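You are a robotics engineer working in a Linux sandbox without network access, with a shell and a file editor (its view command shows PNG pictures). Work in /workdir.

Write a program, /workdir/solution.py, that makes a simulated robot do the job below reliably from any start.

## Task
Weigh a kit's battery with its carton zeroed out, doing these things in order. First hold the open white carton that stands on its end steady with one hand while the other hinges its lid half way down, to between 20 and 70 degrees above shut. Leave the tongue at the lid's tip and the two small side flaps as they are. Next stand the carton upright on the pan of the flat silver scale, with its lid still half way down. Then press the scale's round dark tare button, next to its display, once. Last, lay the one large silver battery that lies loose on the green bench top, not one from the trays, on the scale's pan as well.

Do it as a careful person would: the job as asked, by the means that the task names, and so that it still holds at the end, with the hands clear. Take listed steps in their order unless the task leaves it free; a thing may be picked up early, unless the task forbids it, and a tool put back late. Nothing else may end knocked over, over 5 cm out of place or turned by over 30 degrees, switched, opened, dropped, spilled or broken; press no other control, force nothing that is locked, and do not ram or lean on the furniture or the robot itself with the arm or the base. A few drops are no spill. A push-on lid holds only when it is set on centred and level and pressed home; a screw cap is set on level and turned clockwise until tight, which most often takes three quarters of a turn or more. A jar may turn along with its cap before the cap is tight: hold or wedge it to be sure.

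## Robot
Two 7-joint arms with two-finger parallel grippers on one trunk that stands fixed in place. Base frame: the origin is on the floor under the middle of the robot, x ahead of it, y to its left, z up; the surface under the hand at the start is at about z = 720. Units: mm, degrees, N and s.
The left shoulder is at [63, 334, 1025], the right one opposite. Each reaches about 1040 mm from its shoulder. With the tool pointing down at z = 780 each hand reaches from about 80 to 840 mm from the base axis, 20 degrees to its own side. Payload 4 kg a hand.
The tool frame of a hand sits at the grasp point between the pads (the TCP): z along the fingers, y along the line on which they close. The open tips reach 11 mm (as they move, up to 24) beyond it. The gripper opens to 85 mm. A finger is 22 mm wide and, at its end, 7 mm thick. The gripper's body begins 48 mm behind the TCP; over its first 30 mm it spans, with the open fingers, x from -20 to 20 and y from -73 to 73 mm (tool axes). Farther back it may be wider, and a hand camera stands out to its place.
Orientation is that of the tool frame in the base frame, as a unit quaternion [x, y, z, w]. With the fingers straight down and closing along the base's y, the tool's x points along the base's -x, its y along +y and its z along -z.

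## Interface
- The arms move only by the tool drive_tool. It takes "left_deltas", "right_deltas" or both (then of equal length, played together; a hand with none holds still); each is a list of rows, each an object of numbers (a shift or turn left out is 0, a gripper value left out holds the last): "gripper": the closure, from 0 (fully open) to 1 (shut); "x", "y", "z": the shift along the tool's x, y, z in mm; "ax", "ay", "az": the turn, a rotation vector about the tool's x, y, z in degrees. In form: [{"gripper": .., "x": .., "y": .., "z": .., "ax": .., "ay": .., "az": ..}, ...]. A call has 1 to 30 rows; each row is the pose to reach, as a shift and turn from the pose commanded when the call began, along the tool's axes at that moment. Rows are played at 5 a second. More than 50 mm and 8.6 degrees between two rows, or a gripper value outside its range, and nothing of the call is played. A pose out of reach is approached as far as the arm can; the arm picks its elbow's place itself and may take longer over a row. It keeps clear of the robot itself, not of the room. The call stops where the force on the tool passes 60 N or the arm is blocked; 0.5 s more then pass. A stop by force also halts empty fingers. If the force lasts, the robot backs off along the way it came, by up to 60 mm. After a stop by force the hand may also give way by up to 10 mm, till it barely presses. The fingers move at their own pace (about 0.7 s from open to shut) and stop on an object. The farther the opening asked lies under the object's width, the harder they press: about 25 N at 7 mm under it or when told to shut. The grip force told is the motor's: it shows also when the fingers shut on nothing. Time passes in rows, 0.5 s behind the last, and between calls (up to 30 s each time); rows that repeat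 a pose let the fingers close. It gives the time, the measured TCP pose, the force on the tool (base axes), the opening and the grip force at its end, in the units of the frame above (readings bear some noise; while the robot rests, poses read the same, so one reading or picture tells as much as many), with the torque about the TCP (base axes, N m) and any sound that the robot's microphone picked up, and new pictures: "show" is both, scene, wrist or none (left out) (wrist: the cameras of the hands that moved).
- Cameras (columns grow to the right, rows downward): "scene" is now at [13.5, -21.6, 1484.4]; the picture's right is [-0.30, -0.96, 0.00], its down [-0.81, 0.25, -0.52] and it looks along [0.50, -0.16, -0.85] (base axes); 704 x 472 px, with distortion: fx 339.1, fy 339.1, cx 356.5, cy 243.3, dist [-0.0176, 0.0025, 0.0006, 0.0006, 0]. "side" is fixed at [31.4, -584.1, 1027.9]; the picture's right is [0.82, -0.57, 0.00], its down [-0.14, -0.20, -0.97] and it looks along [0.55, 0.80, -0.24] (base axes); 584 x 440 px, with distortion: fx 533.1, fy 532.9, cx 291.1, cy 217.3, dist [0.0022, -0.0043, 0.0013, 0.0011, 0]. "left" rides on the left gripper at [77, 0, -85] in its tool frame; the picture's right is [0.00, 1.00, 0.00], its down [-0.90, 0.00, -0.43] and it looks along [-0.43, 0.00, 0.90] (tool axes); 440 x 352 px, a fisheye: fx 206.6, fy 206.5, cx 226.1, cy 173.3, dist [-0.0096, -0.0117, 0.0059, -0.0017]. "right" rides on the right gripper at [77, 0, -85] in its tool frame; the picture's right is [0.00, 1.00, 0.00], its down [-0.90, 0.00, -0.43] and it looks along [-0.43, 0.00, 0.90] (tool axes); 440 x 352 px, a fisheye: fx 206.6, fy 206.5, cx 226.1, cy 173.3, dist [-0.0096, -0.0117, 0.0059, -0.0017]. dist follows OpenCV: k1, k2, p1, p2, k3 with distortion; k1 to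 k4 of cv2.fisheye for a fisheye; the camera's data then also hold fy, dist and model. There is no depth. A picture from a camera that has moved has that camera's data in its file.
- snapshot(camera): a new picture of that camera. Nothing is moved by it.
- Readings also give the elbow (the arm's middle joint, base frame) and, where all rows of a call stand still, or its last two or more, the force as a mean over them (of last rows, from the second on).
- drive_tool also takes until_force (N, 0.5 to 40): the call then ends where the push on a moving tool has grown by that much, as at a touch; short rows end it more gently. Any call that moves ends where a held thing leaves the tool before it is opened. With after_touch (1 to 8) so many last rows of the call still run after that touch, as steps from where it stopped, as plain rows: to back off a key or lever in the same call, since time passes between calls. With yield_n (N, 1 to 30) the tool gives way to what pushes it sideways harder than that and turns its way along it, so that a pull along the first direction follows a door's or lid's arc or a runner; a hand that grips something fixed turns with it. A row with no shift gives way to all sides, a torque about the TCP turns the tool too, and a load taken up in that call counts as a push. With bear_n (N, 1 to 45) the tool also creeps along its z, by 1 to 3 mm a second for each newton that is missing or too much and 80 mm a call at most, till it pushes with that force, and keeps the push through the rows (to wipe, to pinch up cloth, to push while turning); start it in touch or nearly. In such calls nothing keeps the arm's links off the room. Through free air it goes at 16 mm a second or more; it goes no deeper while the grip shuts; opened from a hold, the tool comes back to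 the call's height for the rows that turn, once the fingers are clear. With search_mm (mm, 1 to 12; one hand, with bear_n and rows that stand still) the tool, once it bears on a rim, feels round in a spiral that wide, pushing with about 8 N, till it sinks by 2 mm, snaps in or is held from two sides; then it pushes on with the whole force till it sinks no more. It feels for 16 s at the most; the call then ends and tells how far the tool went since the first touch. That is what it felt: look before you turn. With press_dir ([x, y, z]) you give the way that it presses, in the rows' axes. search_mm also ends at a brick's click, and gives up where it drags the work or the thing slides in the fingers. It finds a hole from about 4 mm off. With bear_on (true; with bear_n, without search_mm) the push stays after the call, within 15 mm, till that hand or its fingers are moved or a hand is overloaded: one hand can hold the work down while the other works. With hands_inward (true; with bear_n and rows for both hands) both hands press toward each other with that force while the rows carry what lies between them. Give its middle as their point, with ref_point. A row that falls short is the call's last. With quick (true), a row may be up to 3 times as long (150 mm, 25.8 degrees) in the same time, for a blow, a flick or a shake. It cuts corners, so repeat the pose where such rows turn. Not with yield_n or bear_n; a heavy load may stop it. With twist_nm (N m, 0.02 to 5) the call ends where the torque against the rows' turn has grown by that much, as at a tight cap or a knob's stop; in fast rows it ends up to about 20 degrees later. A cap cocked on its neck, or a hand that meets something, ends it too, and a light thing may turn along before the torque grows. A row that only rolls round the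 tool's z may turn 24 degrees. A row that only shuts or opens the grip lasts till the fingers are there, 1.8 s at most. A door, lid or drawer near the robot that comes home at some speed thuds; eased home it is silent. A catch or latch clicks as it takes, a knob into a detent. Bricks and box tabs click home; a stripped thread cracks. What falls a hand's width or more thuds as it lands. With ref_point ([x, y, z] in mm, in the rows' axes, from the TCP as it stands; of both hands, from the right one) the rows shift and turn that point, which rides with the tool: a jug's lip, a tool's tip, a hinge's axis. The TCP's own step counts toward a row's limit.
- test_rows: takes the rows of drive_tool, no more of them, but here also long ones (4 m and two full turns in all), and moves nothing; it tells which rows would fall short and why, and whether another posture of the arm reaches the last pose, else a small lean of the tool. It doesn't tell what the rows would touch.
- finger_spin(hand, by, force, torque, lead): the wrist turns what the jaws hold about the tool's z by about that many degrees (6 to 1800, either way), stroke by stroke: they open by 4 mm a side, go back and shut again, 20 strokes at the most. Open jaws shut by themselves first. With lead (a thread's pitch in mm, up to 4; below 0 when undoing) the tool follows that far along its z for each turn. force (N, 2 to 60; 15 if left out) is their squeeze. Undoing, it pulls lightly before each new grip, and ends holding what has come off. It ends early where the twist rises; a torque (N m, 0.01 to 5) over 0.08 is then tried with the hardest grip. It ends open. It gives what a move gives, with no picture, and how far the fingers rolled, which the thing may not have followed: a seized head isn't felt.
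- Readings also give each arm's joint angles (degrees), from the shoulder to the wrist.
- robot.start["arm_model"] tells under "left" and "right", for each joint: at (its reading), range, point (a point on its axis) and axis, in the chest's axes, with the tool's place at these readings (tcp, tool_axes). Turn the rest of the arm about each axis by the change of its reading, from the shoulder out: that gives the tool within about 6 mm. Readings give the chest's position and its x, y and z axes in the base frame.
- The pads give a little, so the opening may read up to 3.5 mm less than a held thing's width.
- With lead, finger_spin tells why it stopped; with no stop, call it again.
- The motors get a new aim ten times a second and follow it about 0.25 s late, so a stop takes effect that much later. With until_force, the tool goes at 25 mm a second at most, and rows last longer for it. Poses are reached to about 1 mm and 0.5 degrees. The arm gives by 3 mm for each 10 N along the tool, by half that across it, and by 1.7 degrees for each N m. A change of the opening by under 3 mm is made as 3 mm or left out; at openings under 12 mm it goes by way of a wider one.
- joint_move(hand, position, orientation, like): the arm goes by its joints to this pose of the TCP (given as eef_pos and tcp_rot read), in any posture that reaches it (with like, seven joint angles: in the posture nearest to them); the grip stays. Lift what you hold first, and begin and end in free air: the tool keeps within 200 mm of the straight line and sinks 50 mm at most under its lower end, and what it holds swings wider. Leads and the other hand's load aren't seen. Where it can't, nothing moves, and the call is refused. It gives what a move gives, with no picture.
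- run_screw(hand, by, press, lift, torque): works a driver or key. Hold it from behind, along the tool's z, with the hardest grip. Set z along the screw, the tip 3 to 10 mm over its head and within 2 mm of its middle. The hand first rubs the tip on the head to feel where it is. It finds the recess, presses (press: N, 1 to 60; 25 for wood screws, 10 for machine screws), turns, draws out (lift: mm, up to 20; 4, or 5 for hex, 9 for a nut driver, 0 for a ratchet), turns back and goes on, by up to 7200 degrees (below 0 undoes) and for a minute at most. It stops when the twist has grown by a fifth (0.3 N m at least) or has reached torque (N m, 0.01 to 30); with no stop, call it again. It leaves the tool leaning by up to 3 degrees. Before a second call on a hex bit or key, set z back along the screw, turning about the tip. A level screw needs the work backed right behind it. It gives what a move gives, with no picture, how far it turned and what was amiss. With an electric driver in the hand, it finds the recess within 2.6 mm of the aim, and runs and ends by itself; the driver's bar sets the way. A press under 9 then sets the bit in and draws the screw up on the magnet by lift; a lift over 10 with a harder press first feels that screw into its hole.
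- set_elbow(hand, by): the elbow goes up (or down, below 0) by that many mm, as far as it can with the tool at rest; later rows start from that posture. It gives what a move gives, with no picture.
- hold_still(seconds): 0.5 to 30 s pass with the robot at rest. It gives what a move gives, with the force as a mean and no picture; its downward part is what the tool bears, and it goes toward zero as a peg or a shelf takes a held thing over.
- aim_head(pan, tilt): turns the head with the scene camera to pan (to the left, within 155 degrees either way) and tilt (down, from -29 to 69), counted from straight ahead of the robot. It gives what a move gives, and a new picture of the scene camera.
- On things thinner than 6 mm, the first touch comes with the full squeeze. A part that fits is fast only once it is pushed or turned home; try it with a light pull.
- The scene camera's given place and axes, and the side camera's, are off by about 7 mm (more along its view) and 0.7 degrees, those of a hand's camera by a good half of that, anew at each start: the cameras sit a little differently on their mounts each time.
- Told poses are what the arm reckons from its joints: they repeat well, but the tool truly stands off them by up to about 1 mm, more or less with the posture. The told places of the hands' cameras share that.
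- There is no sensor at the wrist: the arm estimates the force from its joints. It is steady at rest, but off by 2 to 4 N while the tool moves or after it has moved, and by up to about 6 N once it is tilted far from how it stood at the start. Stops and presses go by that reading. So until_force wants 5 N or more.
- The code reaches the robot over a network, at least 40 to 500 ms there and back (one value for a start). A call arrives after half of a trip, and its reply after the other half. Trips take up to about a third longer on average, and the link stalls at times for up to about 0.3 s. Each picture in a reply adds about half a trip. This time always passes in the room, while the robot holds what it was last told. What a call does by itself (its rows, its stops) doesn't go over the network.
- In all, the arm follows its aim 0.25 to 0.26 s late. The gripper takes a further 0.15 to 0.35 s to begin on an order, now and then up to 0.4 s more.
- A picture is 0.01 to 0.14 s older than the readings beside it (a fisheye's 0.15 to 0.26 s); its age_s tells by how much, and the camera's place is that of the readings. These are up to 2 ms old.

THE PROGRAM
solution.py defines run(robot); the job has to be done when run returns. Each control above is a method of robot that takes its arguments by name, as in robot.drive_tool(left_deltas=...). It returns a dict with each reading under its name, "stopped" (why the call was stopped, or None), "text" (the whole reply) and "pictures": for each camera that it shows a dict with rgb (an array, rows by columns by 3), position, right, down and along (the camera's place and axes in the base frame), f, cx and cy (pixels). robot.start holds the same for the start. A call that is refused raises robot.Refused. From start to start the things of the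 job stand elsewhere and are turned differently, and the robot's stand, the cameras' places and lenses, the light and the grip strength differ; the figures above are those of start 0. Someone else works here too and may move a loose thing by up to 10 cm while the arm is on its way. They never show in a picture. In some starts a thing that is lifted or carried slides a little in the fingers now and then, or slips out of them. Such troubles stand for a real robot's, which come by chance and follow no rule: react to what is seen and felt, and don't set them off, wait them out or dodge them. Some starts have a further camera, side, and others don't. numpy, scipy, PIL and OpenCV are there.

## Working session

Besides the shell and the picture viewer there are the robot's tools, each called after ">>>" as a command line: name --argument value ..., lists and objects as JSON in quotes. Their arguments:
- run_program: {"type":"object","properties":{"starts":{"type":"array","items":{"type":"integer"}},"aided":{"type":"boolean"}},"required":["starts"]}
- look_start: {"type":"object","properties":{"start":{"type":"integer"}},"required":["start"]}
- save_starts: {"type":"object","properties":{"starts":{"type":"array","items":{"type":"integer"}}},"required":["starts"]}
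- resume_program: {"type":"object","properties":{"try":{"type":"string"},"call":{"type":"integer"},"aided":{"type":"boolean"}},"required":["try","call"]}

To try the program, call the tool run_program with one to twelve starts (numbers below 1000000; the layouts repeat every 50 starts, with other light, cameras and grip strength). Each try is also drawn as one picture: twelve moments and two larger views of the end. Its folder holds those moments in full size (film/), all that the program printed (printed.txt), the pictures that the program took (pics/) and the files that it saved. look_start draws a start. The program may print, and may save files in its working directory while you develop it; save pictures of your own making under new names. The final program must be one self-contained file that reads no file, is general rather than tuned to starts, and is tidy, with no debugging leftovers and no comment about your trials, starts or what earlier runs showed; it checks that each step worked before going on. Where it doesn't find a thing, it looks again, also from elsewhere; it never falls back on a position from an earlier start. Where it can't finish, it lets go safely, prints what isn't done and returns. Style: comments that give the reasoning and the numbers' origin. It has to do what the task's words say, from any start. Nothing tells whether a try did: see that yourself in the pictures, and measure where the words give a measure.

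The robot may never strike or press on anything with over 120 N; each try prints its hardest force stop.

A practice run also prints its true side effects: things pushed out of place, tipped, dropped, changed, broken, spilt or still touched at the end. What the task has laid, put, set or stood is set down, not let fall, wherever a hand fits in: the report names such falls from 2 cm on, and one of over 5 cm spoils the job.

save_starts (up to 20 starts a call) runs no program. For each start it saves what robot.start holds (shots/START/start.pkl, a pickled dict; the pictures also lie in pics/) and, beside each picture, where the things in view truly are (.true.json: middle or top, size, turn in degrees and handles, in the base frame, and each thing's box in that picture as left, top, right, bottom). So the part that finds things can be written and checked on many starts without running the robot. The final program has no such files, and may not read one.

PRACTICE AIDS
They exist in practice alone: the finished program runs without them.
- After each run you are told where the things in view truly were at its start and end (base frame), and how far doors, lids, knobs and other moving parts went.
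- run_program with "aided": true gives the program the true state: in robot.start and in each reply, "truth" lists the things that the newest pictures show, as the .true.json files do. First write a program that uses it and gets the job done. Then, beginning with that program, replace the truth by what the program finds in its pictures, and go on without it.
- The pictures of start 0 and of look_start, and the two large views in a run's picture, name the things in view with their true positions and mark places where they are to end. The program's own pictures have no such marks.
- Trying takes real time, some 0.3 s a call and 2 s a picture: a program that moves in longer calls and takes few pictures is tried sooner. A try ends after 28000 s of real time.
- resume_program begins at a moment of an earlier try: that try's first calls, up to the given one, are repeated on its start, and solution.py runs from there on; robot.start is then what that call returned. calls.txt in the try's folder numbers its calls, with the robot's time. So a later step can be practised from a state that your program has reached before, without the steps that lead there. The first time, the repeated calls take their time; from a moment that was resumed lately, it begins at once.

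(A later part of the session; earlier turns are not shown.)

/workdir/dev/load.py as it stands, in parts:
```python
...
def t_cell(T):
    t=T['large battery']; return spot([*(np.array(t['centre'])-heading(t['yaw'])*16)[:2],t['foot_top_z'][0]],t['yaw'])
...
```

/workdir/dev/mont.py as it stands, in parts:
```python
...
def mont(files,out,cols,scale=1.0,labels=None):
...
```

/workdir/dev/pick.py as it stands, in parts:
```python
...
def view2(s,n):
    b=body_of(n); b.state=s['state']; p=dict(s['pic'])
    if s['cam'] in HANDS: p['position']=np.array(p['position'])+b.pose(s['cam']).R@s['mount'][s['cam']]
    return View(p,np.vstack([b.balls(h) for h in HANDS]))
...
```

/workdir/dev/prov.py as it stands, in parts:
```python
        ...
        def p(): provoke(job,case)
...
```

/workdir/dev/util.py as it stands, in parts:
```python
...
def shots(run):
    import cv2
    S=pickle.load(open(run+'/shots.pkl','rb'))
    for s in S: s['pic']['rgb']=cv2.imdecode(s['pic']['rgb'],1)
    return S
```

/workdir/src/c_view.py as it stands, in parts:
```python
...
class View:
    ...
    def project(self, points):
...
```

>>> run_program --starts '[2,12,17,24,19,20,15,16,21]' --aided true

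```text
start 2: the program ran to its end; ended at 279 s after 144 calls; force stops 0; side effects: none; picture: runs/011_start2/film.png
truly, at the start (base frame, mm): bar-marked carton middle [464.0, 21.0, 769.0], turned 1.0 degrees; bar-marked carton lid middle [464.0, 37.0, 827.0], turned to 118.0 degrees (shut 0.0, open 150.0); packing scale pan top [668.0, 180.0, 738.0], turned -90.0 degrees; packing scale tare button middle [564.0, 125.0, 739.0], slid to -0.0 (shut 0.0, open 2.0); large battery middle [383.0, -146.0, 724.0], turned 59.0 degrees; kit tub lid middle [610.0, -285.0, 826.0], turned 90.0 degrees; bar-marked carton plain-side flap middle [496.0, 24.0, 824.0], turned to 100.0 degrees (shut 0.0, open 120.0); clear kit tub middle [610.0, -285.0, 770.0], turned 90.0 degrees; bar-marked carton tongue middle [464.0, 44.0, 841.0], turned to 106.0 degrees (shut 18.0, open 108.0); bar-marked carton seam-side flap middle [432.0, 22.0, 824.0], turned to 100.0 degrees (shut 0.0, open 120.0); ink pad middle [630.0, -100.0, 728.0], turned 90.0 degrees; rubber stamp middle [580.0, 20.0, 759.0], turned 95.0 degrees; packing scale middle [650.0, 180.0, 729.0], turned -90.0 degrees; sealed kit carton middle [580.0, 400.0, 731.0], turned 170.0 degrees; tape dispenser middle [790.0, -290.0, 756.0], turned 114.0 degrees; lot card middle [800.0, -100.0, 720.0], turned 99.0 degrees
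truly, at the end (base frame, mm): bar-marked carton middle [464.0, 21.0, 769.0], turned 1.0 degrees; bar-marked carton lid middle [464.0, 37.0, 827.0], turned to 118.0 degrees (shut 0.0, open 150.0); packing scale pan top [668.0, 180.0, 738.0], turned -90.0 degrees; packing scale tare button middle [564.0, 125.0, 739.0], slid to -0.0 (shut 0.0, open 2.0); large battery middle [651.0, 184.0, 742.0], turned 75.0 degrees; kit tub lid middle [610.0, -285.0, 826.0], turned 90.0 degrees; clear kit tub middle [610.0, -285.0, 770.0], turned 90.0 degrees; bar-marked carton tongue middle [464.0, 44.0, 841.0], turned to 106.0 degrees (shut 18.0, open 108.0); bar-marked carton plain-side flap middle [496.0, 24.0, 824.0], turned to 100.0 degrees (shut 0.0, open 120.0); sealed kit carton middle [580.0, 400.0, 731.0], turned 170.0 degrees; sealed kit carton middle [570.0, 530.0, 731.0], turned -175.0 degrees; ink pad middle [630.0, -100.0, 728.0], turned 90.0 degrees; packing scale middle [650.0, 180.0, 729.0], turned -90.0 degrees; rubber stamp middle [580.0, 20.0, 759.0], turned 95.0 degrees; tester power switch middle [405.0, 697.0, 768.0], slid to -0.0 (shut 0.0, open 12.0)
truly, parts that move: bar-marked carton lid turns from 0 (shut) to 150 (open) degrees: 118 at the start, 118 to 118 on the way, 118 at the end; packing scale tare button slides from 0 (shut) to 2 (open) mm: -0 at the start, -0 to -0 on the way, -0 at the end; bar-marked carton plain-side flap turns from 0 (shut) to 120 (open) degrees: 100 at the start, 100 to 100 on the way, 100 at the end; bar-marked carton tongue turns from 18 (shut) to 108 (open) degrees: 106 at the start, 106 to 106 on the way, 106 at the end; bar-marked carton seam-side flap turns from 0 (shut) to 120 (open) degrees: 100 at the start, 100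 to 100 on the way, 100 at the end; tester power switch slides from 0 (shut) to 12 (open) mm: -0 at the start, -0 to -0 on the way, -0 at the end; test key slides from 0 (shut) to 4 (open) mm: -0 at the start, -0 to -0 on the way, -0 at the end
Trouble: the battery is not where it was.
Trouble: the right arm has no posture for that place.
Trouble: the right arm has no posture for that place.
tub

start 12: the program ran to its end; ended at 1701 s after 655 calls; force stops 0; side effects: none; picture: runs/011_start12/film.png
truly, at the start (base frame, mm): bar-marked carton middle [402.0, 68.0, 769.0], turned 12.0 degrees; bar-marked carton lid middle [399.0, 83.0, 827.0], turned to 118.0 degrees (shut 0.0, open 150.0); packing scale pan top [618.0, 130.0, 738.0], turned -90.0 degrees; packing scale tare button middle [514.0, 75.0, 739.0], slid to -0.0 (shut 0.0, open 2.0); large battery middle [413.0, -144.0, 724.0], turned 170.0 degrees; bar-marked carton tongue middle [397.0, 90.0, 841.0], turned to 106.0 degrees (shut 18.0, open 108.0); bar-marked carton plain-side flap middle [433.0, 76.0, 824.0], turned to 100.0 degrees (shut 0.0, open 120.0); kit tub lid middle [560.0, -335.0, 826.0], turned 90.0 degrees; bar-marked carton seam-side flap middle [370.0, 63.0, 824.0], turned to 100.0 degrees (shut 0.0, open 120.0); sealed kit carton middle [530.0, 350.0, 731.0], turned 170.0 degrees; packing scale middle [600.0, 130.0, 729.0], turned -90.0 degrees; ink pad middle [580.0, -150.0, 728.0], turned 90.0 degrees; clear kit tub middle [560.0, -335.0, 770.0], turned 90.0 degrees; rubber stamp middle [530.0, -30.0, 759.0], turned 95.0 degrees; sealed kit carton middle [520.0, 480.0, 731.0], turned -175.0 degrees; lot card middle [750.0, -150.0, 720.0], turned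 99.0 degrees
truly, at the end (base frame, mm): bar-marked carton middle [402.0, 68.0, 769.0], turned 12.0 degrees; bar-marked carton lid middle [399.0, 83.0, 827.0], turned to 118.0 degrees (shut 0.0, open 150.0); packing scale pan top [618.0, 130.0, 738.0], turned -90.0 degrees; packing scale tare button middle [514.0, 75.0, 739.0], slid to -0.0 (shut 0.0, open 2.0); large battery middle [450.0, -259.0, 724.0], turned -110.0 degrees; tester power switch middle [355.0, 647.0, 768.0], slid to -0.0 (shut 0.0, open 12.0); test key middle [354.0, 702.0, 765.0], slid to -0.0 (shut 0.0, open 4.0); charger tester middle [330.0, 700.0, 746.0], turned 90.0 degrees; kit tub lid middle [561.0, -335.0, 826.0], turned 90.0 degrees; sealed kit carton middle [520.0, 480.0, 731.0], turned -175.0 degrees; clear kit tub middle [560.0, -335.0, 770.0], turned 90.0 degrees; sealed kit carton middle [530.0, 350.0, 731.0], turned 170.0 degrees; ring-marked carton middle [568.0, 748.0, 731.0], turned 8.0 degrees; ring-marked carton seam-side flap middle [530.0, 798.0, 729.0], turned to 92.0 degrees (shut 0.0, open 120.0); add key middle [343.0, 883.0, 759.0], slid to -0.0 (shut 0.0, open 4.0)
truly, parts that move: bar-marked carton lid turns from 0 (shut) to 150 (open) degrees: 118 at the start, 118 to 118 on the way, 118 at the end; packing scale tare button slides from 0 (shut) to 2 (open) mm: -0 at the start, -0 to -0 on the way, -0 at the end; bar-marked carton tongue turns from 18 (shut) to 108 (open) degrees: 106 at the start, 106 to 106 on the way, 106 at the end; bar-marked carton plain-side flap turns from 0 (shut) to 120 (open) degrees: 100 at the start, 100 to 100 on the way, 100 at the end; bar-marked carton seam-side flap turns from 0 (shut) to 120 (open) degrees: 100 at the start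, 100 to 100 on the way, 100 at the end; tester power switch slides from 0 (shut) to 12 (open) mm: -0 at the start, -0 to -0 on the way, -0 at the end; test key slides from 0 (shut) to 4 (open) mm: -0 at the start, -0 to -0 on the way, -0 at the end; ring-marked carton seam-side flap turns from 0 (shut) to 120 (open) degrees: 92 at the start, 92 to 92 on the way, 92 at the end
Trouble: the left hand cannot go that way: left hand would fall short: row 3, 4, 5, 6, 7, 8, 9, 10, 11, 12, 13, 14 (row 3: the arm would meet the othe
Trouble in letting go: the left hand cannot go that way: left hand would fall short: row 3, 4, 5, 6, 7, 8, 9, 10, 11, 12, 13, 14 (row 3: the arm would
Trouble: the right arm has no posture for that place.
Trouble: the left hand cannot go that way: left hand would fall short: row 3, 4, 5, 6, 7, 8, 9, 10, 11, 12, 13, 14 (row 3: the arm would meet the othe
Trouble in letting go: the left hand cannot go that way: left hand would fall short: row 3, 4, 5, 6, 7, 8, 9, 10, 11, 12, 13, 14 (row 3: the arm would
Trouble: the battery does not lie on the pan.
Trouble: the battery does not lie on the pan.
Trouble: the battery does not lie on the pan.
Trouble: the battery does not lie on the pan.
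Trouble: the battery does not lie on the pan.
Trouble: the battery does not lie on the pan.
tubcorner

start 17: the program ran to its end; ended at 1339 s after 448 calls; force stops 0; side effects: none; picture: runs/011_start17/film.png
truly, at the start (base frame, mm): bar-marked carton middle [483.0, 152.0, 769.0], turned -155.0 degrees; bar-marked carton lid middle [490.0, 138.0, 827.0], turned to 118.0 degrees (shut 0.0, open 150.0); packing scale pan top [668.0, 180.0, 738.0], turned -90.0 degrees; packing scale tare button middle [564.0, 125.0, 739.0], slid to -0.0 (shut 0.0, open 2.0); large battery middle [328.0, -161.0, 724.0], turned -109.0 degrees; bar-marked carton seam-side flap middle [513.0, 164.0, 824.0], turned to 100.0 degrees (shut 0.0, open 120.0); bar-marked carton tongue middle [493.0, 131.0, 841.0], turned to 106.0 degrees (shut 18.0, open 108.0); sealed kit carton middle [580.0, 400.0, 731.0], turned 170.0 degrees; bar-marked carton plain-side flap middle [455.0, 137.0, 824.0], turned to 100.0 degrees (shut 0.0, open 120.0); sealed kit carton middle [570.0, 530.0, 731.0], turned -175.0 degrees; packing scale middle [650.0, 180.0, 729.0], turned -90.0 degrees; kit tub lid middle [610.0, -285.0, 826.0], turned 90.0 degrees; rubber stamp middle [580.0, 20.0, 759.0], turned 95.0 degrees; black parts bag middle [768.0, 481.0, 742.0]; ink pad middle [630.0, -100.0, 728.0], turned 90.0 degrees; clear kit tub middle [610.0, -285.0, 770.0], turned 90.0 degrees
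truly, at the end (base frame, mm): bar-marked carton middle [483.0, 152.0, 769.0], turned -155.0 degrees; bar-marked carton lid middle [490.0, 137.0, 826.0], turned to 125.5 degrees (shut 0.0, open 150.0); packing scale pan top [668.0, 180.0, 738.0], turned -90.0 degrees; packing scale tare button middle [564.0, 125.0, 739.0], slid to -0.0 (shut 0.0, open 2.0); large battery middle [534.0, 34.0, 724.0], turned -66.0 degrees; tester power switch middle [405.0, 697.0, 768.0], slid to -0.0 (shut 0.0, open 12.0); test key middle [404.0, 752.0, 765.0], slid to -0.0 (shut 0.0, open 4.0); charger tester middle [380.0, 750.0, 746.0], turned 90.0 degrees; sealed kit carton middle [570.0, 530.0, 731.0], turned -175.0 degrees; sealed kit carton middle [580.0, 400.0, 731.0], turned 170.0 degrees; kit tub lid middle [610.0, -285.0, 826.0], turned 90.0 degrees; clear kit tub middle [610.0, -285.0, 770.0], turned 90.0 degrees
truly, parts that move: bar-marked carton lid turns from 0 (shut) to 150 (open) degrees: 118 at the start, 118 to 125.5 on the way, 125.5 at the end; packing scale tare button slides from 0 (shut) to 2 (open) mm: -0 at the start, -0 to -0 on the way, -0 at the end; bar-marked carton seam-side flap turns from 0 (shut) to 120 (open) degrees: 100 at the start, 100 to 100 on the way, 100 at the end; bar-marked carton tongue turns from 18 (shut) to 108 (open) degrees: 106 at the start, 106 to 107.1 on the way, 107.1 at the end; bar-marked carton plain-side flap turns from 0 (shut) to 120 (open) degrees: 100 at the start, 100 to 100 on the way, 100 at the end; tester power switch slides from 0 (shut) to 12 (open) mm: -0 at the start, -0 to -0 on the way, -0 at the end; test key slides from 0 (shut) to 4 (open) mm: -0 at the start, -0 to -0 on the way, -0 at the end
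Trouble: the battery is not where it was.
Trouble: the battery does not lie on the pan.
Trouble: the battery does not lie on the pan.
Trouble: no hand has a way to the battery.
Trouble: the battery does not lie on the pan.
Trouble: no hand has a way to the battery.
Trouble: no hand has a way to the battery.
stamp

start 24: the program ran to its end; ended at 1013 s after 447 calls; force stops 0; side effects: none; picture: runs/011_start24/film.png
truly, at the start (base frame, mm): bar-marked carton middle [514.0, 25.0, 769.0], turned 71.0 degrees; bar-marked carton lid middle [499.0, 30.0, 827.0], turned to 118.0 degrees (shut 0.0, open 150.0); packing scale pan top [718.0, 130.0, 738.0], turned -90.0 degrees; packing scale tare button middle [614.0, 75.0, 739.0], slid to -0.0 (shut 0.0, open 2.0); large battery middle [386.0, -159.0, 724.0], turned 98.0 degrees; bar-marked carton plain-side flap middle [523.0, 56.0, 824.0], turned to 100.0 degrees (shut 0.0, open 120.0); kit tub lid middle [660.0, -335.0, 826.0], turned 90.0 degrees; bar-marked carton seam-side flap middle [502.0, -5.0, 824.0], turned to 100.0 degrees (shut 0.0, open 120.0); bar-marked carton tongue middle [492.0, 33.0, 841.0], turned to 106.0 degrees (shut 18.0, open 108.0); sealed kit carton middle [630.0, 350.0, 731.0], turned 170.0 degrees; clear kit tub middle [660.0, -335.0, 770.0], turned 90.0 degrees; packing scale middle [700.0, 130.0, 729.0], turned -90.0 degrees; rubber stamp middle [630.0, -30.0, 759.0], turned 95.0 degrees; ink pad middle [680.0, -150.0, 728.0], turned 90.0 degrees; sealed kit carton middle [620.0, 480.0, 731.0], turned -175.0 degrees; black parts bag middle [818.0, 431.0, 742.0]
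truly, at the end (base frame, mm): bar-marked carton middle [514.0, 25.0, 769.0], turned 71.0 degrees; bar-marked carton lid middle [499.0, 30.0, 827.0], turned to 118.1 degrees (shut 0.0, open 150.0); packing scale pan top [718.0, 130.0, 738.0], turned -90.0 degrees; packing scale tare button middle [614.0, 75.0, 739.0], slid to -0.0 (shut 0.0, open 2.0); large battery middle [701.0, 130.0, 742.0], turned 60.0 degrees; tester power switch middle [455.0, 647.0, 768.0], slid to -0.0 (shut 0.0, open 12.0); test key middle [454.0, 702.0, 765.0], slid to -0.0 (shut 0.0, open 4.0); charger tester middle [430.0, 700.0, 746.0], turned 90.0 degrees; sealed kit carton middle [620.0, 480.0, 731.0], turned -175.0 degrees; kit tub lid middle [660.0, -335.0, 826.0], turned 90.0 degrees; clear kit tub middle [660.0, -335.0, 770.0], turned 90.0 degrees; add key middle [443.0, 883.0, 759.0], slid to -0.0 (shut 0.0, open 4.0); sealed kit carton middle [630.0, 350.0, 731.0], turned 170.0 degrees
truly, parts that move: bar-marked carton lid turns from 0 (shut) to 150 (open) degrees: 118 at the start, 118 to 118.1 on the way, 118.1 at the end; packing scale tare button slides from 0 (shut) to 2 (open) mm: -0 at the start, -0 to -0 on the way, -0 at the end; bar-marked carton plain-side flap turns from 0 (shut) to 120 (open) degrees: 100 at the start, 100 to 100 on the way, 100 at the end; bar-marked carton seam-side flap turns from 0 (shut) to 120 (open) degrees: 100 at the start, 100 to 100 on the way, 100 at the end; bar-marked carton tongue turns from 18 (shut) to 108 (open) degrees: 106 at the start, 106 to 106.1 on the way, 106.1 at the end; tester power switch slides from 0 (shut) to 12 (open) mm: -0 at the start, -0 to -0 on the way, -0 at the end; test key slides from 0 (shut) to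 4 (open) mm: -0 at the start, -0 to -0 on the way, -0 at the end; add key slides from 0 (shut) to 4 (open) mm: -0 at the start, -0 to -0 on the way, -0 at the end
Trouble: the left hand cannot go that way: left hand would fall short: row 3, 4, 5, 6, 7 (row 3: joint 4 at its end (1 is at the shoulder); short by 1
Trouble in letting go: the left hand cannot go that way: left hand would fall short: row 3, 4, 5, 6, 7 (row 3: joint 4 at its end (1 is at the shoulde
Trouble: the hand met something beside the battery.
Trouble: the hand met something beside the battery.
Trouble: the battery does not lie on the pan.
Trouble: the battery does not lie on the pan.
Trouble: the battery does not lie on the pan.
Trouble: no hand has a way to the battery.
Trouble: no hand has a way to the battery.
Trouble: no hand has a way to the battery.
rim

start 19: the program ran to its end; ended at 1546 s after 581 calls; force stops 0; side effects: none; picture: runs/011_start19/film.png
truly, at the start (base frame, mm): bar-marked carton middle [498.0, 203.0, 769.0], turned 79.0 degrees; bar-marked carton lid middle [483.0, 206.0, 827.0], turned to 118.0 degrees (shut 0.0, open 150.0); packing scale pan top [718.0, 230.0, 738.0], turned -90.0 degrees; packing scale tare button middle [614.0, 175.0, 739.0], slid to -0.0 (shut 0.0, open 2.0); large battery middle [351.0, -197.0, 724.0], turned -108.0 degrees; bar-marked carton tongue middle [476.0, 207.0, 841.0], turned to 106.0 degrees (shut 18.0, open 108.0); bar-marked carton plain-side flap middle [502.0, 235.0, 824.0], turned to 100.0 degrees (shut 0.0, open 120.0); bar-marked carton seam-side flap middle [490.0, 172.0, 824.0], turned to 100.0 degrees (shut 0.0, open 120.0); kit tub lid middle [660.0, -235.0, 826.0], turned 90.0 degrees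; rubber stamp middle [630.0, 70.0, 759.0], turned 95.0 degrees; clear kit tub middle [660.0, -235.0, 770.0], turned 90.0 degrees; ink pad middle [680.0, -50.0, 728.0], turned 90.0 degrees; sealed kit carton middle [630.0, 450.0, 731.0], turned 170.0 degrees; packing scale middle [700.0, 230.0, 729.0], turned -90.0 degrees
truly, at the end (base frame, mm): bar-marked carton middle [498.0, 203.0, 769.0], turned 79.0 degrees; bar-marked carton lid middle [483.0, 206.0, 827.0], turned to 118.0 degrees (shut 0.0, open 150.0); packing scale pan top [718.0, 230.0, 738.0], turned -90.0 degrees; packing scale tare button middle [614.0, 175.0, 739.0], slid to -0.0 (shut 0.0, open 2.0); large battery middle [559.0, -86.0, 724.0], turned -92.0 degrees; tester power switch middle [455.0, 747.0, 768.0], slid to -0.0 (shut 0.0, open 12.0); test key middle [454.0, 802.0, 765.0], slid to -0.0 (shut 0.0, open 4.0); bar-marked carton plain-side flap middle [502.0, 235.0, 824.0], turned to 100.0 degrees (shut 0.0, open 120.0); charger tester middle [430.0, 800.0, 746.0], turned 90.0 degrees; sealed kit carton middle [620.0, 580.0, 731.0], turned -175.0 degrees; bar-marked carton tongue middle [476.0, 207.0, 841.0], turned to 106.0 degrees (shut 18.0, open 108.0); sealed kit carton middle [630.0, 450.0, 731.0], turned 170.0 degrees; bar-marked carton seam-side flap middle [490.0, 172.0, 824.0], turned to 100.0 degrees (shut 0.0, open 120.0)
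truly, parts that move: bar-marked carton lid turns from 0 (shut) to 150 (open) degrees: 118 at the start, 118 to 118 on the way, 118 at the end; packing scale tare button slides from 0 (shut) to 2 (open) mm: -0 at the start, -0 to -0 on the way, -0 at the end; bar-marked carton tongue turns from 18 (shut) to 108 (open) degrees: 106 at the start, 106 to 106 on the way, 106 at the end; bar-marked carton plain-side flap turns from 0 (shut) to 120 (open) degrees: 100 at the start, 100 to 100 on the way, 100 at the end; bar-marked carton seam-side flap turns from 0 (shut) to 120 (open) degrees: 100 at the start, 100 to 100 on the way, 100 at the end; tester power switch slides from 0 (shut) to 12 (open) mm: -0 at the start, -0 to -0 on the way, -0 at the end; test key slides from 0 (shut) to 4 (open) mm: -0 at the start, -0 to -0 on the way, -0 at the end
Trouble: the battery does not lie on the pan.
Trouble: the battery does not lie on the pan.
Trouble: the battery does not lie on the pan.
Trouble: the battery does not lie on the pan.
Trouble: the battery does not lie on the pan.
Trouble: the battery does not lie on the pan.
pad

start 20: the program ran to its end; ended at 551 s after 225 calls; force stops 0; side effects: none; picture: runs/011_start20/film.png
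truly, at the start (base frame, mm): bar-marked carton middle [384.0, 20.0, 769.0], turned 116.0 degrees; bar-marked carton lid middle [370.0, 13.0, 827.0], turned to 118.0 degrees (shut 0.0, open 150.0); packing scale pan top [618.0, 130.0, 738.0], turned -90.0 degrees; packing scale tare button middle [514.0, 75.0, 739.0], slid to -0.0 (shut 0.0, open 2.0); large battery middle [330.0, -115.0, 724.0], turned -92.0 degrees; kit tub lid middle [560.0, -335.0, 826.0], turned 90.0 degrees; bar-marked carton seam-side flap middle [396.0, -10.0, 824.0], turned to 100.0 degrees (shut 0.0, open 120.0); bar-marked carton tongue middle [363.0, 10.0, 841.0], turned to 106.0 degrees (shut 18.0, open 108.0); rubber stamp middle [530.0, -30.0, 759.0], turned 95.0 degrees; ink pad middle [580.0, -150.0, 728.0], turned 90.0 degrees; clear kit tub middle [560.0, -335.0, 770.0], turned 90.0 degrees; bar-marked carton plain-side flap middle [368.0, 48.0, 824.0], turned to 100.0 degrees (shut 0.0, open 120.0); sealed kit carton middle [530.0, 350.0, 731.0], turned 170.0 degrees; lot card middle [750.0, -150.0, 720.0], turned 99.0 degrees; parts scoop middle [720.0, -15.0, 741.0], turned -175.0 degrees; sealed kit carton middle [520.0, 480.0, 731.0], turned -175.0 degrees
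truly, at the end (base frame, mm): bar-marked carton middle [384.0, 20.0, 769.0], turned 116.0 degrees; bar-marked carton lid middle [370.0, 13.0, 827.0], turned to 118.0 degrees (shut 0.0, open 150.0); packing scale pan top [618.0, 130.0, 738.0], turned -90.0 degrees; packing scale tare button middle [514.0, 75.0, 739.0], slid to -0.0 (shut 0.0, open 2.0); large battery middle [601.0, 127.0, 742.0], turned 75.0 degrees; kit tub lid middle [560.0, -335.0, 826.0], turned 90.0 degrees; bar-marked carton seam-side flap middle [396.0, -10.0, 824.0], turned to 100.0 degrees (shut 0.0, open 120.0); sealed kit carton middle [530.0, 350.0, 731.0], turned 170.0 degrees; ink pad middle [580.0, -150.0, 728.0], turned 90.0 degrees; clear kit tub middle [560.0, -335.0, 770.0], turned 90.0 degrees; rubber stamp middle [530.0, -30.0, 759.0], turned 95.0 degrees; bar-marked carton tongue middle [363.0, 10.0, 841.0], turned to 106.0 degrees (shut 18.0, open 108.0); packing scale middle [600.0, 130.0, 729.0], turned -90.0 degrees; bar-marked carton plain-side flap middle [368.0, 48.0, 824.0], turned to 100.0 degrees (shut 0.0, open 120.0); sealed kit carton middle [520.0, 480.0, 731.0], turned -175.0 degrees; black parts bag middle [718.0, 431.0, 742.0]
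truly, parts that move: bar-marked carton lid turns from 0 (shut) to 150 (open) degrees: 118 at the start, 118 to 118 on the way, 118 at the end; packing scale tare button slides from 0 (shut) to 2 (open) mm: -0 at the start, -0 to -0 on the way, -0 at the end; bar-marked carton seam-side flap turns from 0 (shut) to 120 (open) degrees: 100 at the start, 100 to 100 on the way, 100 at the end; bar-marked carton tongue turns from 18 (shut) to 108 (open) degrees: 106 at the start, 106 to 106 on the way, 106 at the end; bar-marked carton plain-side flap turns from 0 (shut) to 120 (open) degrees: 100 at the start, 100 to 100 on the way, 100 at the end; tester power switch slides from 0 (shut) to 12 (open) mm: -0 at the start, -0 to -0 on the way, -0 at the end; test key slides from 0 (shut) to 4 (open) mm: -0 at the start, -0 to -0 on the way, -0 at the end; add key slides from 0 (shut) to 4 (open) mm: -0 at the start, -0 to -0 on the way, -0 at the end
Trouble: the battery does not lie on the pan.
Trouble: the right hand cannot go that way: right hand would fall short: row 13, 14 (row 13: the arm would meet the other arm; short by 9.0 mm and 0.0
Trouble in letting go: the right hand cannot go that way: right hand would fall short: row 13, 14 (row 13: the arm would meet the other arm; short by 
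lean

start 15: the program ran to its end; ended at 1591 s after 604 calls; force stops 0; side effects: none; picture: runs/011_start15/film.png
truly, at the start (base frame, mm): bar-marked carton middle [373.0, 37.0, 769.0], turned 79.0 degrees; bar-marked carton lid middle [358.0, 40.0, 827.0], turned to 118.0 degrees (shut 0.0, open 150.0); packing scale pan top [618.0, 130.0, 738.0], turned -90.0 degrees; packing scale tare button middle [514.0, 75.0, 739.0], slid to -0.0 (shut 0.0, open 2.0); large battery middle [279.0, -187.0, 724.0], turned 110.0 degrees; bar-marked carton plain-side flap middle [377.0, 69.0, 824.0], turned to 100.0 degrees (shut 0.0, open 120.0); bar-marked carton seam-side flap middle [365.0, 6.0, 824.0], turned to 100.0 degrees (shut 0.0, open 120.0); bar-marked carton tongue middle [351.0, 41.0, 841.0], turned to 106.0 degrees (shut 18.0, open 108.0); packing scale middle [600.0, 130.0, 729.0], turned -90.0 degrees; sealed kit carton middle [530.0, 350.0, 731.0], turned 170.0 degrees; rubber stamp middle [530.0, -30.0, 759.0], turned 95.0 degrees; kit tub lid middle [560.0, -335.0, 826.0], turned 90.0 degrees; ink pad middle [580.0, -150.0, 728.0], turned 90.0 degrees; clear kit tub middle [560.0, -335.0, 770.0], turned 90.0 degrees; sealed kit carton middle [520.0, 480.0, 731.0], turned -175.0 degrees; black parts bag middle [718.0, 431.0, 742.0]
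truly, at the end (base frame, mm): bar-marked carton middle [369.0, 38.0, 769.0], turned 87.0 degrees; bar-marked carton lid middle [354.0, 39.0, 827.0], turned to 118.0 degrees (shut 0.0, open 150.0); packing scale pan top [618.0, 130.0, 738.0], turned -90.0 degrees; packing scale tare button middle [514.0, 75.0, 739.0], slid to -0.0 (shut 0.0, open 2.0); large battery middle [461.0, 202.0, 724.0], turned 57.0 degrees; tester power switch middle [355.0, 647.0, 768.0], slid to -0.0 (shut 0.0, open 12.0); test key middle [354.0, 702.0, 765.0], slid to -0.0 (shut 0.0, open 4.0); charger tester middle [330.0, 700.0, 746.0], turned 90.0 degrees; kit tub lid middle [560.0, -335.0, 826.0], turned 90.0 degrees; sealed kit carton middle [520.0, 480.0, 731.0], turned -175.0 degrees; clear kit tub middle [560.0, -335.0, 770.0], turned 90.0 degrees; sealed kit carton middle [530.0, 350.0, 731.0], turned 170.0 degrees; ring-marked carton middle [568.0, 748.0, 731.0], turned 8.0 degrees; ring-marked carton seam-side flap middle [530.0, 798.0, 729.0], turned to 92.0 degrees (shut 0.0, open 120.0)
truly, parts that move: bar-marked carton lid turns from 0 (shut) to 150 (open) degrees: 118 at the start, 118 to 118 on the way, 118 at the end; packing scale tare button slides from 0 (shut) to 2 (open) mm: -0 at the start, -0 to -0 on the way, -0 at the end; bar-marked carton plain-side flap turns from 0 (shut) to 120 (open) degrees: 100 at the start, 97.3 to 100 on the way, 97.3 at the end; bar-marked carton seam-side flap turns from 0 (shut) to 120 (open) degrees: 100 at the start, 100 to 100 on the way, 100 at the end; bar-marked carton tongue turns from 18 (shut) to 108 (open) degrees: 106 at the start, 106 to 106 on the way, 106 at the end; tester power switch slides from 0 (shut) to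 12 (open) mm: -0 at the start, -0 to -0 on the way, -0 at the end; test key slides from 0 (shut) to 4 (open) mm: -0 at the start, -0 to -0 on the way, -0 at the end; ring-marked carton seam-side flap turns from 0 (shut) to 120 (open) degrees: 92 at the start, 92 to 92 on the way, 92 at the end
Trouble: the battery does not lie on the pan.
Trouble: the battery does not lie on the pan.
Trouble: the battery does not lie on the pan.
Trouble: the battery does not lie on the pan.
Trouble: the battery does not lie on the pan.
Trouble: the battery does not lie on the pan.
lean2

start 16: the program ran to its end; ended at 189 s after 111 calls; force stops 0; side effects: none; picture: runs/011_start16/film.png
truly, at the start (base frame, mm): bar-marked carton middle [360.0, -11.0, 769.0], turned -162.0 degrees; bar-marked carton lid middle [365.0, -26.0, 827.0], turned to 118.0 degrees (shut 0.0, open 150.0); packing scale pan top [618.0, 130.0, 738.0], turned -90.0 degrees; packing scale tare button middle [514.0, 75.0, 739.0], slid to -0.0 (shut 0.0, open 2.0); large battery middle [420.0, -208.0, 724.0], turned 112.0 degrees; sealed kit carton middle [530.0, 350.0, 731.0], turned 170.0 degrees; kit tub lid middle [560.0, -335.0, 826.0], turned 90.0 degrees; bar-marked carton tongue middle [367.0, -33.0, 841.0], turned to 106.0 degrees (shut 18.0, open 108.0); bar-marked carton seam-side flap middle [391.0, -3.0, 824.0], turned to 100.0 degrees (shut 0.0, open 120.0); packing scale middle [600.0, 130.0, 729.0], turned -90.0 degrees; bar-marked carton plain-side flap middle [330.0, -23.0, 824.0], turned to 100.0 degrees (shut 0.0, open 120.0); rubber stamp middle [530.0, -30.0, 759.0], turned 95.0 degrees; sealed kit carton middle [520.0, 480.0, 731.0], turned -175.0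 degrees; ink pad middle [580.0, -150.0, 728.0], turned 90.0 degrees; clear kit tub middle [560.0, -335.0, 770.0], turned 90.0 degrees; black parts bag middle [718.0, 431.0, 742.0]
truly, at the end (base frame, mm): bar-marked carton middle [360.0, -11.0, 769.0], turned -162.0 degrees; bar-marked carton lid middle [365.0, -26.0, 827.0], turned to 118.0 degrees (shut 0.0, open 150.0); packing scale pan top [618.0, 130.0, 738.0], turned -90.0 degrees; packing scale tare button middle [514.0, 75.0, 739.0], slid to -0.0 (shut 0.0, open 2.0); large battery middle [602.0, 132.0, 742.0], turned 75.0 degrees; bar-marked carton tongue middle [367.0, -33.0, 841.0], turned to 106.0 degrees (shut 18.0, open 108.0); kit tub lid middle [560.0, -335.0, 826.0], turned 90.0 degrees; bar-marked carton plain-side flap middle [330.0, -23.0, 824.0], turned to 100.0 degrees (shut 0.0, open 120.0); bar-marked carton seam-side flap middle [391.0, -3.0, 824.0], turned to 100.0 degrees (shut 0.0, open 120.0); sealed kit carton middle [530.0, 350.0, 731.0], turned 170.0 degrees; clear kit tub middle [560.0, -335.0, 770.0], turned 90.0 degrees; sealed kit carton middle [520.0, 480.0, 731.0], turned -175.0 degrees; ink pad middle [580.0, -150.0, 728.0], turned 90.0 degrees; rubber stamp middle [530.0, -30.0, 759.0], turned 95.0 degrees; packing scale middle [600.0, 130.0, 729.0], turned -90.0 degrees; tester power switch middle [355.0, 647.0, 768.0], slid to -0.0 (shut 0.0, open 12.0)
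truly, parts that move: bar-marked carton lid turns from 0 (shut) to 150 (open) degrees: 118 at the start, 118 to 118 on the way, 118 at the end; packing scale tare button slides from 0 (shut) to 2 (open) mm: -0 at the start, -0 to -0 on the way, -0 at the end; bar-marked carton tongue turns from 18 (shut) to 108 (open) degrees: 106 at the start, 106 to 106 on the way, 106 at the end; bar-marked carton seam-side flap turns from 0 (shut) to 120 (open) degrees: 100 at the start, 100 to 100 on the way, 100 at the end; bar-marked carton plain-side flap turns from 0 (shut) to 120 (open) degrees: 100 at the start, 100 to 100 on the way, 100 at the end; tester power switch slides from 0 (shut) to 12 (open) mm: -0 at the start, -0 to -0 on the way, -0 at the end; test key slides from 0 (shut) to 4 (open) mm: -0 at the start, -0 to -0 on the way, -0 at the end
Trouble: the right hand was stopped: stopped in row 19 (right hand): the held thing left the tool; the commanded pose is now the measured one.
deck

start 21: the program ran to its end; ended at 620 s after 265 calls; force stops 0; side effects: none; picture: runs/011_start21/film.png
truly, at the start (base frame, mm): bar-marked carton middle [366.0, 23.0, 769.0], turned -130.0 degrees; bar-marked carton lid middle [378.0, 13.0, 827.0], turned to 118.0 degrees (shut 0.0, open 150.0); packing scale pan top [618.0, 130.0, 738.0], turned -90.0 degrees; packing scale tare button middle [514.0, 75.0, 739.0], slid to -0.0 (shut 0.0, open 2.0); large battery middle [273.0, -175.0, 724.0], turned -111.0 degrees; kit tub lid middle [560.0, -335.0, 826.0], turned 90.0 degrees; bar-marked carton tongue middle [384.0, 9.0, 841.0], turned to 106.0 degrees (shut 18.0, open 108.0); ink pad middle [580.0, -150.0, 728.0], turned 90.0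 degrees; clear kit tub middle [560.0, -335.0, 770.0], turned 90.0 degrees; rubber stamp middle [530.0, -30.0, 759.0], turned 95.0 degrees; sealed kit carton middle [530.0, 350.0, 731.0], turned 170.0 degrees; bar-marked carton seam-side flap middle [388.0, 47.0, 824.0], turned to 100.0 degrees (shut 0.0, open 120.0); bar-marked carton plain-side flap middle [347.0, -3.0, 824.0], turned to 100.0 degrees (shut 0.0, open 120.0); packing scale middle [600.0, 130.0, 729.0], turned -90.0 degrees; sealed kit carton middle [520.0, 480.0, 731.0], turned -175.0 degrees; lot card middle [750.0, -150.0, 720.0], turned 99.0 degrees
truly, at the end (base frame, mm): bar-marked carton middle [366.0, 23.0, 769.0], turned -130.0 degrees; bar-marked carton lid middle [378.0, 13.0, 827.0], turned to 118.0 degrees (shut 0.0, open 150.0); packing scale pan top [618.0, 130.0, 738.0], turned -90.0 degrees; packing scale tare button middle [514.0, 75.0, 739.0], slid to -0.0 (shut 0.0, open 2.0); large battery middle [271.0, -315.0, 724.0], turned -110.0 degrees; tester power switch middle [355.0, 647.0, 768.0], slid to -0.0 (shut 0.0, open 12.0); test key middle [354.0, 702.0, 765.0], slid to -0.0 (shut 0.0, open 4.0); charger tester middle [330.0, 700.0, 746.0], turned 90.0 degrees; sealed kit carton middle [520.0, 480.0, 731.0], turned -175.0 degrees; kit tub lid middle [560.0, -335.0, 826.0], turned 90.0 degrees; clear kit tub middle [560.0, -335.0, 770.0], turned 90.0 degrees; sealed kit carton middle [530.0, 350.0, 731.0], turned 170.0 degrees; ring-marked carton middle [568.0, 749.0, 731.0], turned 8.0 degrees; ring-marked carton seam-side flap middle [529.0, 799.0, 729.0], turned to 92.0 degrees (shut 0.0, open 120.0); add key middle [343.0, 883.0, 759.0], slid to -0.0 (shut 0.0, open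 4.0)
truly, parts that move: bar-marked carton lid turns from 0 (shut) to 150 (open) degrees: 118 at the start, 118 to 118 on the way, 118 at the end; packing scale tare button slides from 0 (shut) to 2 (open) mm: -0 at the start, -0 to -0 on the way, -0 at the end; bar-marked carton tongue turns from 18 (shut) to 108 (open) degrees: 106 at the start, 106 to 106 on the way, 106 at the end; bar-marked carton seam-side flap turns from 0 (shut) to 120 (open) degrees: 100 at the start, 100 to 100 on the way, 100 at the end; bar-marked carton plain-side flap turns from 0 (shut) to 120 (open) degrees: 100 at the start, 100 to 100 on the way, 100 at the end; tester power switch slides from 0 (shut) to 12 (open) mm: -0 at the start, -0 to -0 on the way, -0 at the end; test key slides from 0 (shut) to 4 (open) mm: -0 at the start, -0 to -0 on the way, -0 at the end; add key slides from 0 (shut) to 4 (open) mm: -0 at the start, -0 to -0 on the way, -0 at the end
Trouble: no hand has a way to the battery.
Trouble: no hand has a way to the battery.
Trouble: the battery does not lie on the pan.
Trouble: the battery does not lie on the pan.
Trouble: no hand has a way to the battery.
Trouble: no hand has a way to the battery.
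relay
```

```bash
cd /workdir; for n in 19 21; do echo == $n; sed -n '/PROVOKED/,$p' runs/011_start$n/log.txt | grep -v -e find_scale -e find_carton -e let_go | head -24 | cut -c1-200; done
```

```text
== 19
  116 PROVOKED pad C(498 203 720 y79 t0) B(577 -60 720 y-118 t0) S(700 230 720 y0 t0) lid 118
  125 find_cell #12 (574 -61 720 y-116 t0) B(577 -60 720 y-118 t0)
  125 room 0.0 False -20 (-5, 'ink pad')
  125 room 180.0 False -23 (-5, 'ink pad')
  125 > drag_cell
  125 plan_drag [(19, 'left', 3), (21, 'left', 6)]
  154    stop stopped in row 16 (left hand): the force on the tool changed by as much as  None ('left', np.float64(755.6), np.float64(1.0))
  168 < drag_cell
  176 find_cell #15 (574 -63 720 y-115 t0) B(577 -61 720 y-117 t0)
  176 room 0.0 False -20 (-6, 'ink pad')
  176 room 180.0 False -20 (-6, 'ink pad')
  176 > drag_cell
  176 plan_drag [(7, 'left', 4), (10, 'left', 6)]
  206    stop stopped in row 16 (left hand): the force on the tool changed by as much as  None ('left', np.float64(756.0), np.float64(-1.0))
  220 < drag_cell
  228 find_cell #18 (572 -69 720 y-115 t0) B(575 -68 720 y-116 t0)
  228 room 0.0 False -25 (-5, 'ink pad')
  228 room 180.0 False -28 (-5, 'ink pad')
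  228 > drag_cell
  228 plan_drag [(47, 'left', 2), (47, 'right', 2)]
  254    stop stopped in row 16 (left hand): the force on the tool changed by as much as  None ('left', np.float64(754.2), np.float64(-1.0))
  266 < drag_cell
  273 find_cell #21 (572 -70 720 y-114 t0) B(575 -68 720 y-116 t0)
  273 room 0.0 False -24 (-5, 'ink pad')
== 21
   86 PROVOKED relay C(366 23 720 y-130 t0) B(277 -300 720 y-110 t0) S(600 130 720 y0 t0) lid 118
   96 find_cell #12 (278 -301 720 y-109 t0) B(277 -300 720 y-110 t0)
   96 room 0.0 True 19 (134, 'clear kit tub')
   96 room 0.0 True 19 (134, 'clear kit tub')
   96 room 180.0 True 43 (134, 'clear kit tub')
   96 room 0.0 True 19 (134, 'clear kit tub')
   96 room 180.0 True 43 (134, 'clear kit tub')
   96 plan_cell []
   96 PRINT Trouble: no hand has a way to the battery.
  116 find_cell #15 (278 -301 720 y-108 t0) B(277 -300 720 y-110 t0)
  116 room 0.0 True 18 (134, 'clear kit tub')
  116 room 0.0 True 18 (134, 'clear kit tub')
  116 room 180.0 True 43 (134, 'clear kit tub')
  116 room 0.0 True 18 (134, 'clear kit tub')
  116 room 180.0 True 43 (134, 'clear kit tub')
  116 plan_cell []
  116 PRINT Trouble: no hand has a way to the battery.
  141 find_cell #18 (270 -302 720 y-109 t0) B(277 -300 720 y-110 t0)
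  141 room 0.0 False -15 (142, 'clear kit tub')
  141 room 180.0 False -15 (142, 'clear kit tub')
  141 > drag_cell
  141 plan_drag [(26, 'right', 24), (39, 'right', 24)]
  172    stop stopped in row 16 (right hand): the force on the tool changed by as much as None ('right', np.float64(755.2), np.float64(3.0))
  185 < drag_cell
```

```bash
cd /workdir; ls runs/011_start19 runs/011_start19/pics | head -20; grep -n "bear_n" runs/011_start19/calls.txt | head -3 | cut -c1-300; sed -n 62,72p runs/011_start19/calls.txt | cut -c1-250; for n in 12 17 24 20 15; do echo == $n; sed -n '/PROVOKED/,$p' runs/011_start$n/log.txt | grep -e find_cell -e PROVOKED -e plan_drag -e PRINT| head -9 | cut -c1-150; done
```

```text
runs/011_start19:
calls.txt
film
film.png
log.txt
pics
printed.txt
shots.pkl
solution.py

runs/011_start19/pics:
000_left.json
000_left.png
000_right.json
000_right.png
000_scene.json
000_scene.png
000_side.json
000_side.png
002_left.json
62 153.8 s drive_tool
63 154.0 s test_rows
64 158.6 s drive_tool
65 158.7 s test_rows
66 162.2 s drive_tool
67 168.2 s joint_move
68 172.2 s joint_move
69 176.5 s joint_move
70 176.6 s snapshot
71 176.8 s snapshot
72 177.0 s snapshot
== 12
== 17
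  172 PROVOKED stamp C(483 152 720 y-155 t0) B(525 39 720 y-60 t0) S(650 180 720 y0 t0) lid 118
  182 find_cell #18 (527 39 720 y-61 t0) B(525 39 720 y-60 t0)
  182 plan_drag [(82, 'right', 6), (83, 'right', 7)]
  231 find_cell #21 (529 41 720 y-63 t0) B(525 41 720 y-62 t0)
  231 plan_drag [(88, 'right', 6), (89, 'right', 7)]
  278 find_cell #24 (529 40 720 y-64 t0) B(526 42 720 y-63 t0)
  278 plan_drag [(88, 'right', 6), (89, 'right', 7)]
  327 find_cell #27 (529 42 720 y-64 t0) B(526 44 720 y-64 t0)
  327 plan_drag [(88, 'right', 6), (89, 'right', 7)]
== 24
== 20
  100 PROVOKED lean C(384 20 720 y116 t0) B(461 165 717 y179 t13) S(600 130 720 y0 t0) lid 118
  109 find_cell #12 (465 158 720 y176 t0) B(461 165 717 y179 t13)
  109 plan_drag [(30, 'right', 27), (32, 'right', 29)]
  173 find_cell #15 (450 156 720 y-173 t0) B(454 158 720 y-175 t0)
  173 plan_drag [(7, 'right', 7), (9, 'right', 8)]
  229 find_cell #18 (449 156 720 y-169 t0) B(453 160 720 y-171 t0)
  229 plan_drag [(7, 'right', 7), (8, 'right', 8)]
  286 find_cell #21 (453 158 720 y-168 t0) B(453 160 720 y-169 t0)
  286 plan_drag [(10, 'right', 9), (12, 'right', 11)]
== 15
  102 PROVOKED lean2 C(373 37 720 y79 t0) B(480 169 720 y43 t27) S(600 130 720 y0 t0) lid 118
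  111 find_cell #12 (493 162 720 y25 t0) B(480 169 720 y43 t27)
  111 plan_drag [(113, 'right', 20), (116, 'right', 20)]
  171 find_cell #15 (463 187 720 y51 t0) B(461 191 720 y52 t0)
  171 plan_drag [(16, 'right', 7), (17, 'right', 8)]
  223 find_cell #18 (461 190 720 y59 t0) B(458 193 720 y60 t0)
  223 plan_drag [(15, 'right', 7), (16, 'right', 8)]
  274 find_cell #21 (461 189 720 y62 t0) B(458 192 720 y62 t0)
  274 plan_drag [(16, 'right', 13), (18, 'right', 16)]
```

```bash
cd /workdir; python - <<'EOF'
exec(open('dev/pick.py').read())
S=shots('runs/010_start3'); ims=[]
for k in (56,58,59):
    v=view2(S[k],3); c=t_cell(S[k]['truth'])
    im=cv2.resize(v.rgb.astype(np.uint8)[:,:,::-1],None,fx=3,fy=3,interpolation=cv2.INTER_CUBIC); p=v.project(c.p)*3
    ims.append(cv2.getRectSubPix(im,(520,520),(float(p[0]),float(p[1]))))
mont(ims,'dev/m.png',3,1.0)
EOF
```

```text
(no output)
```

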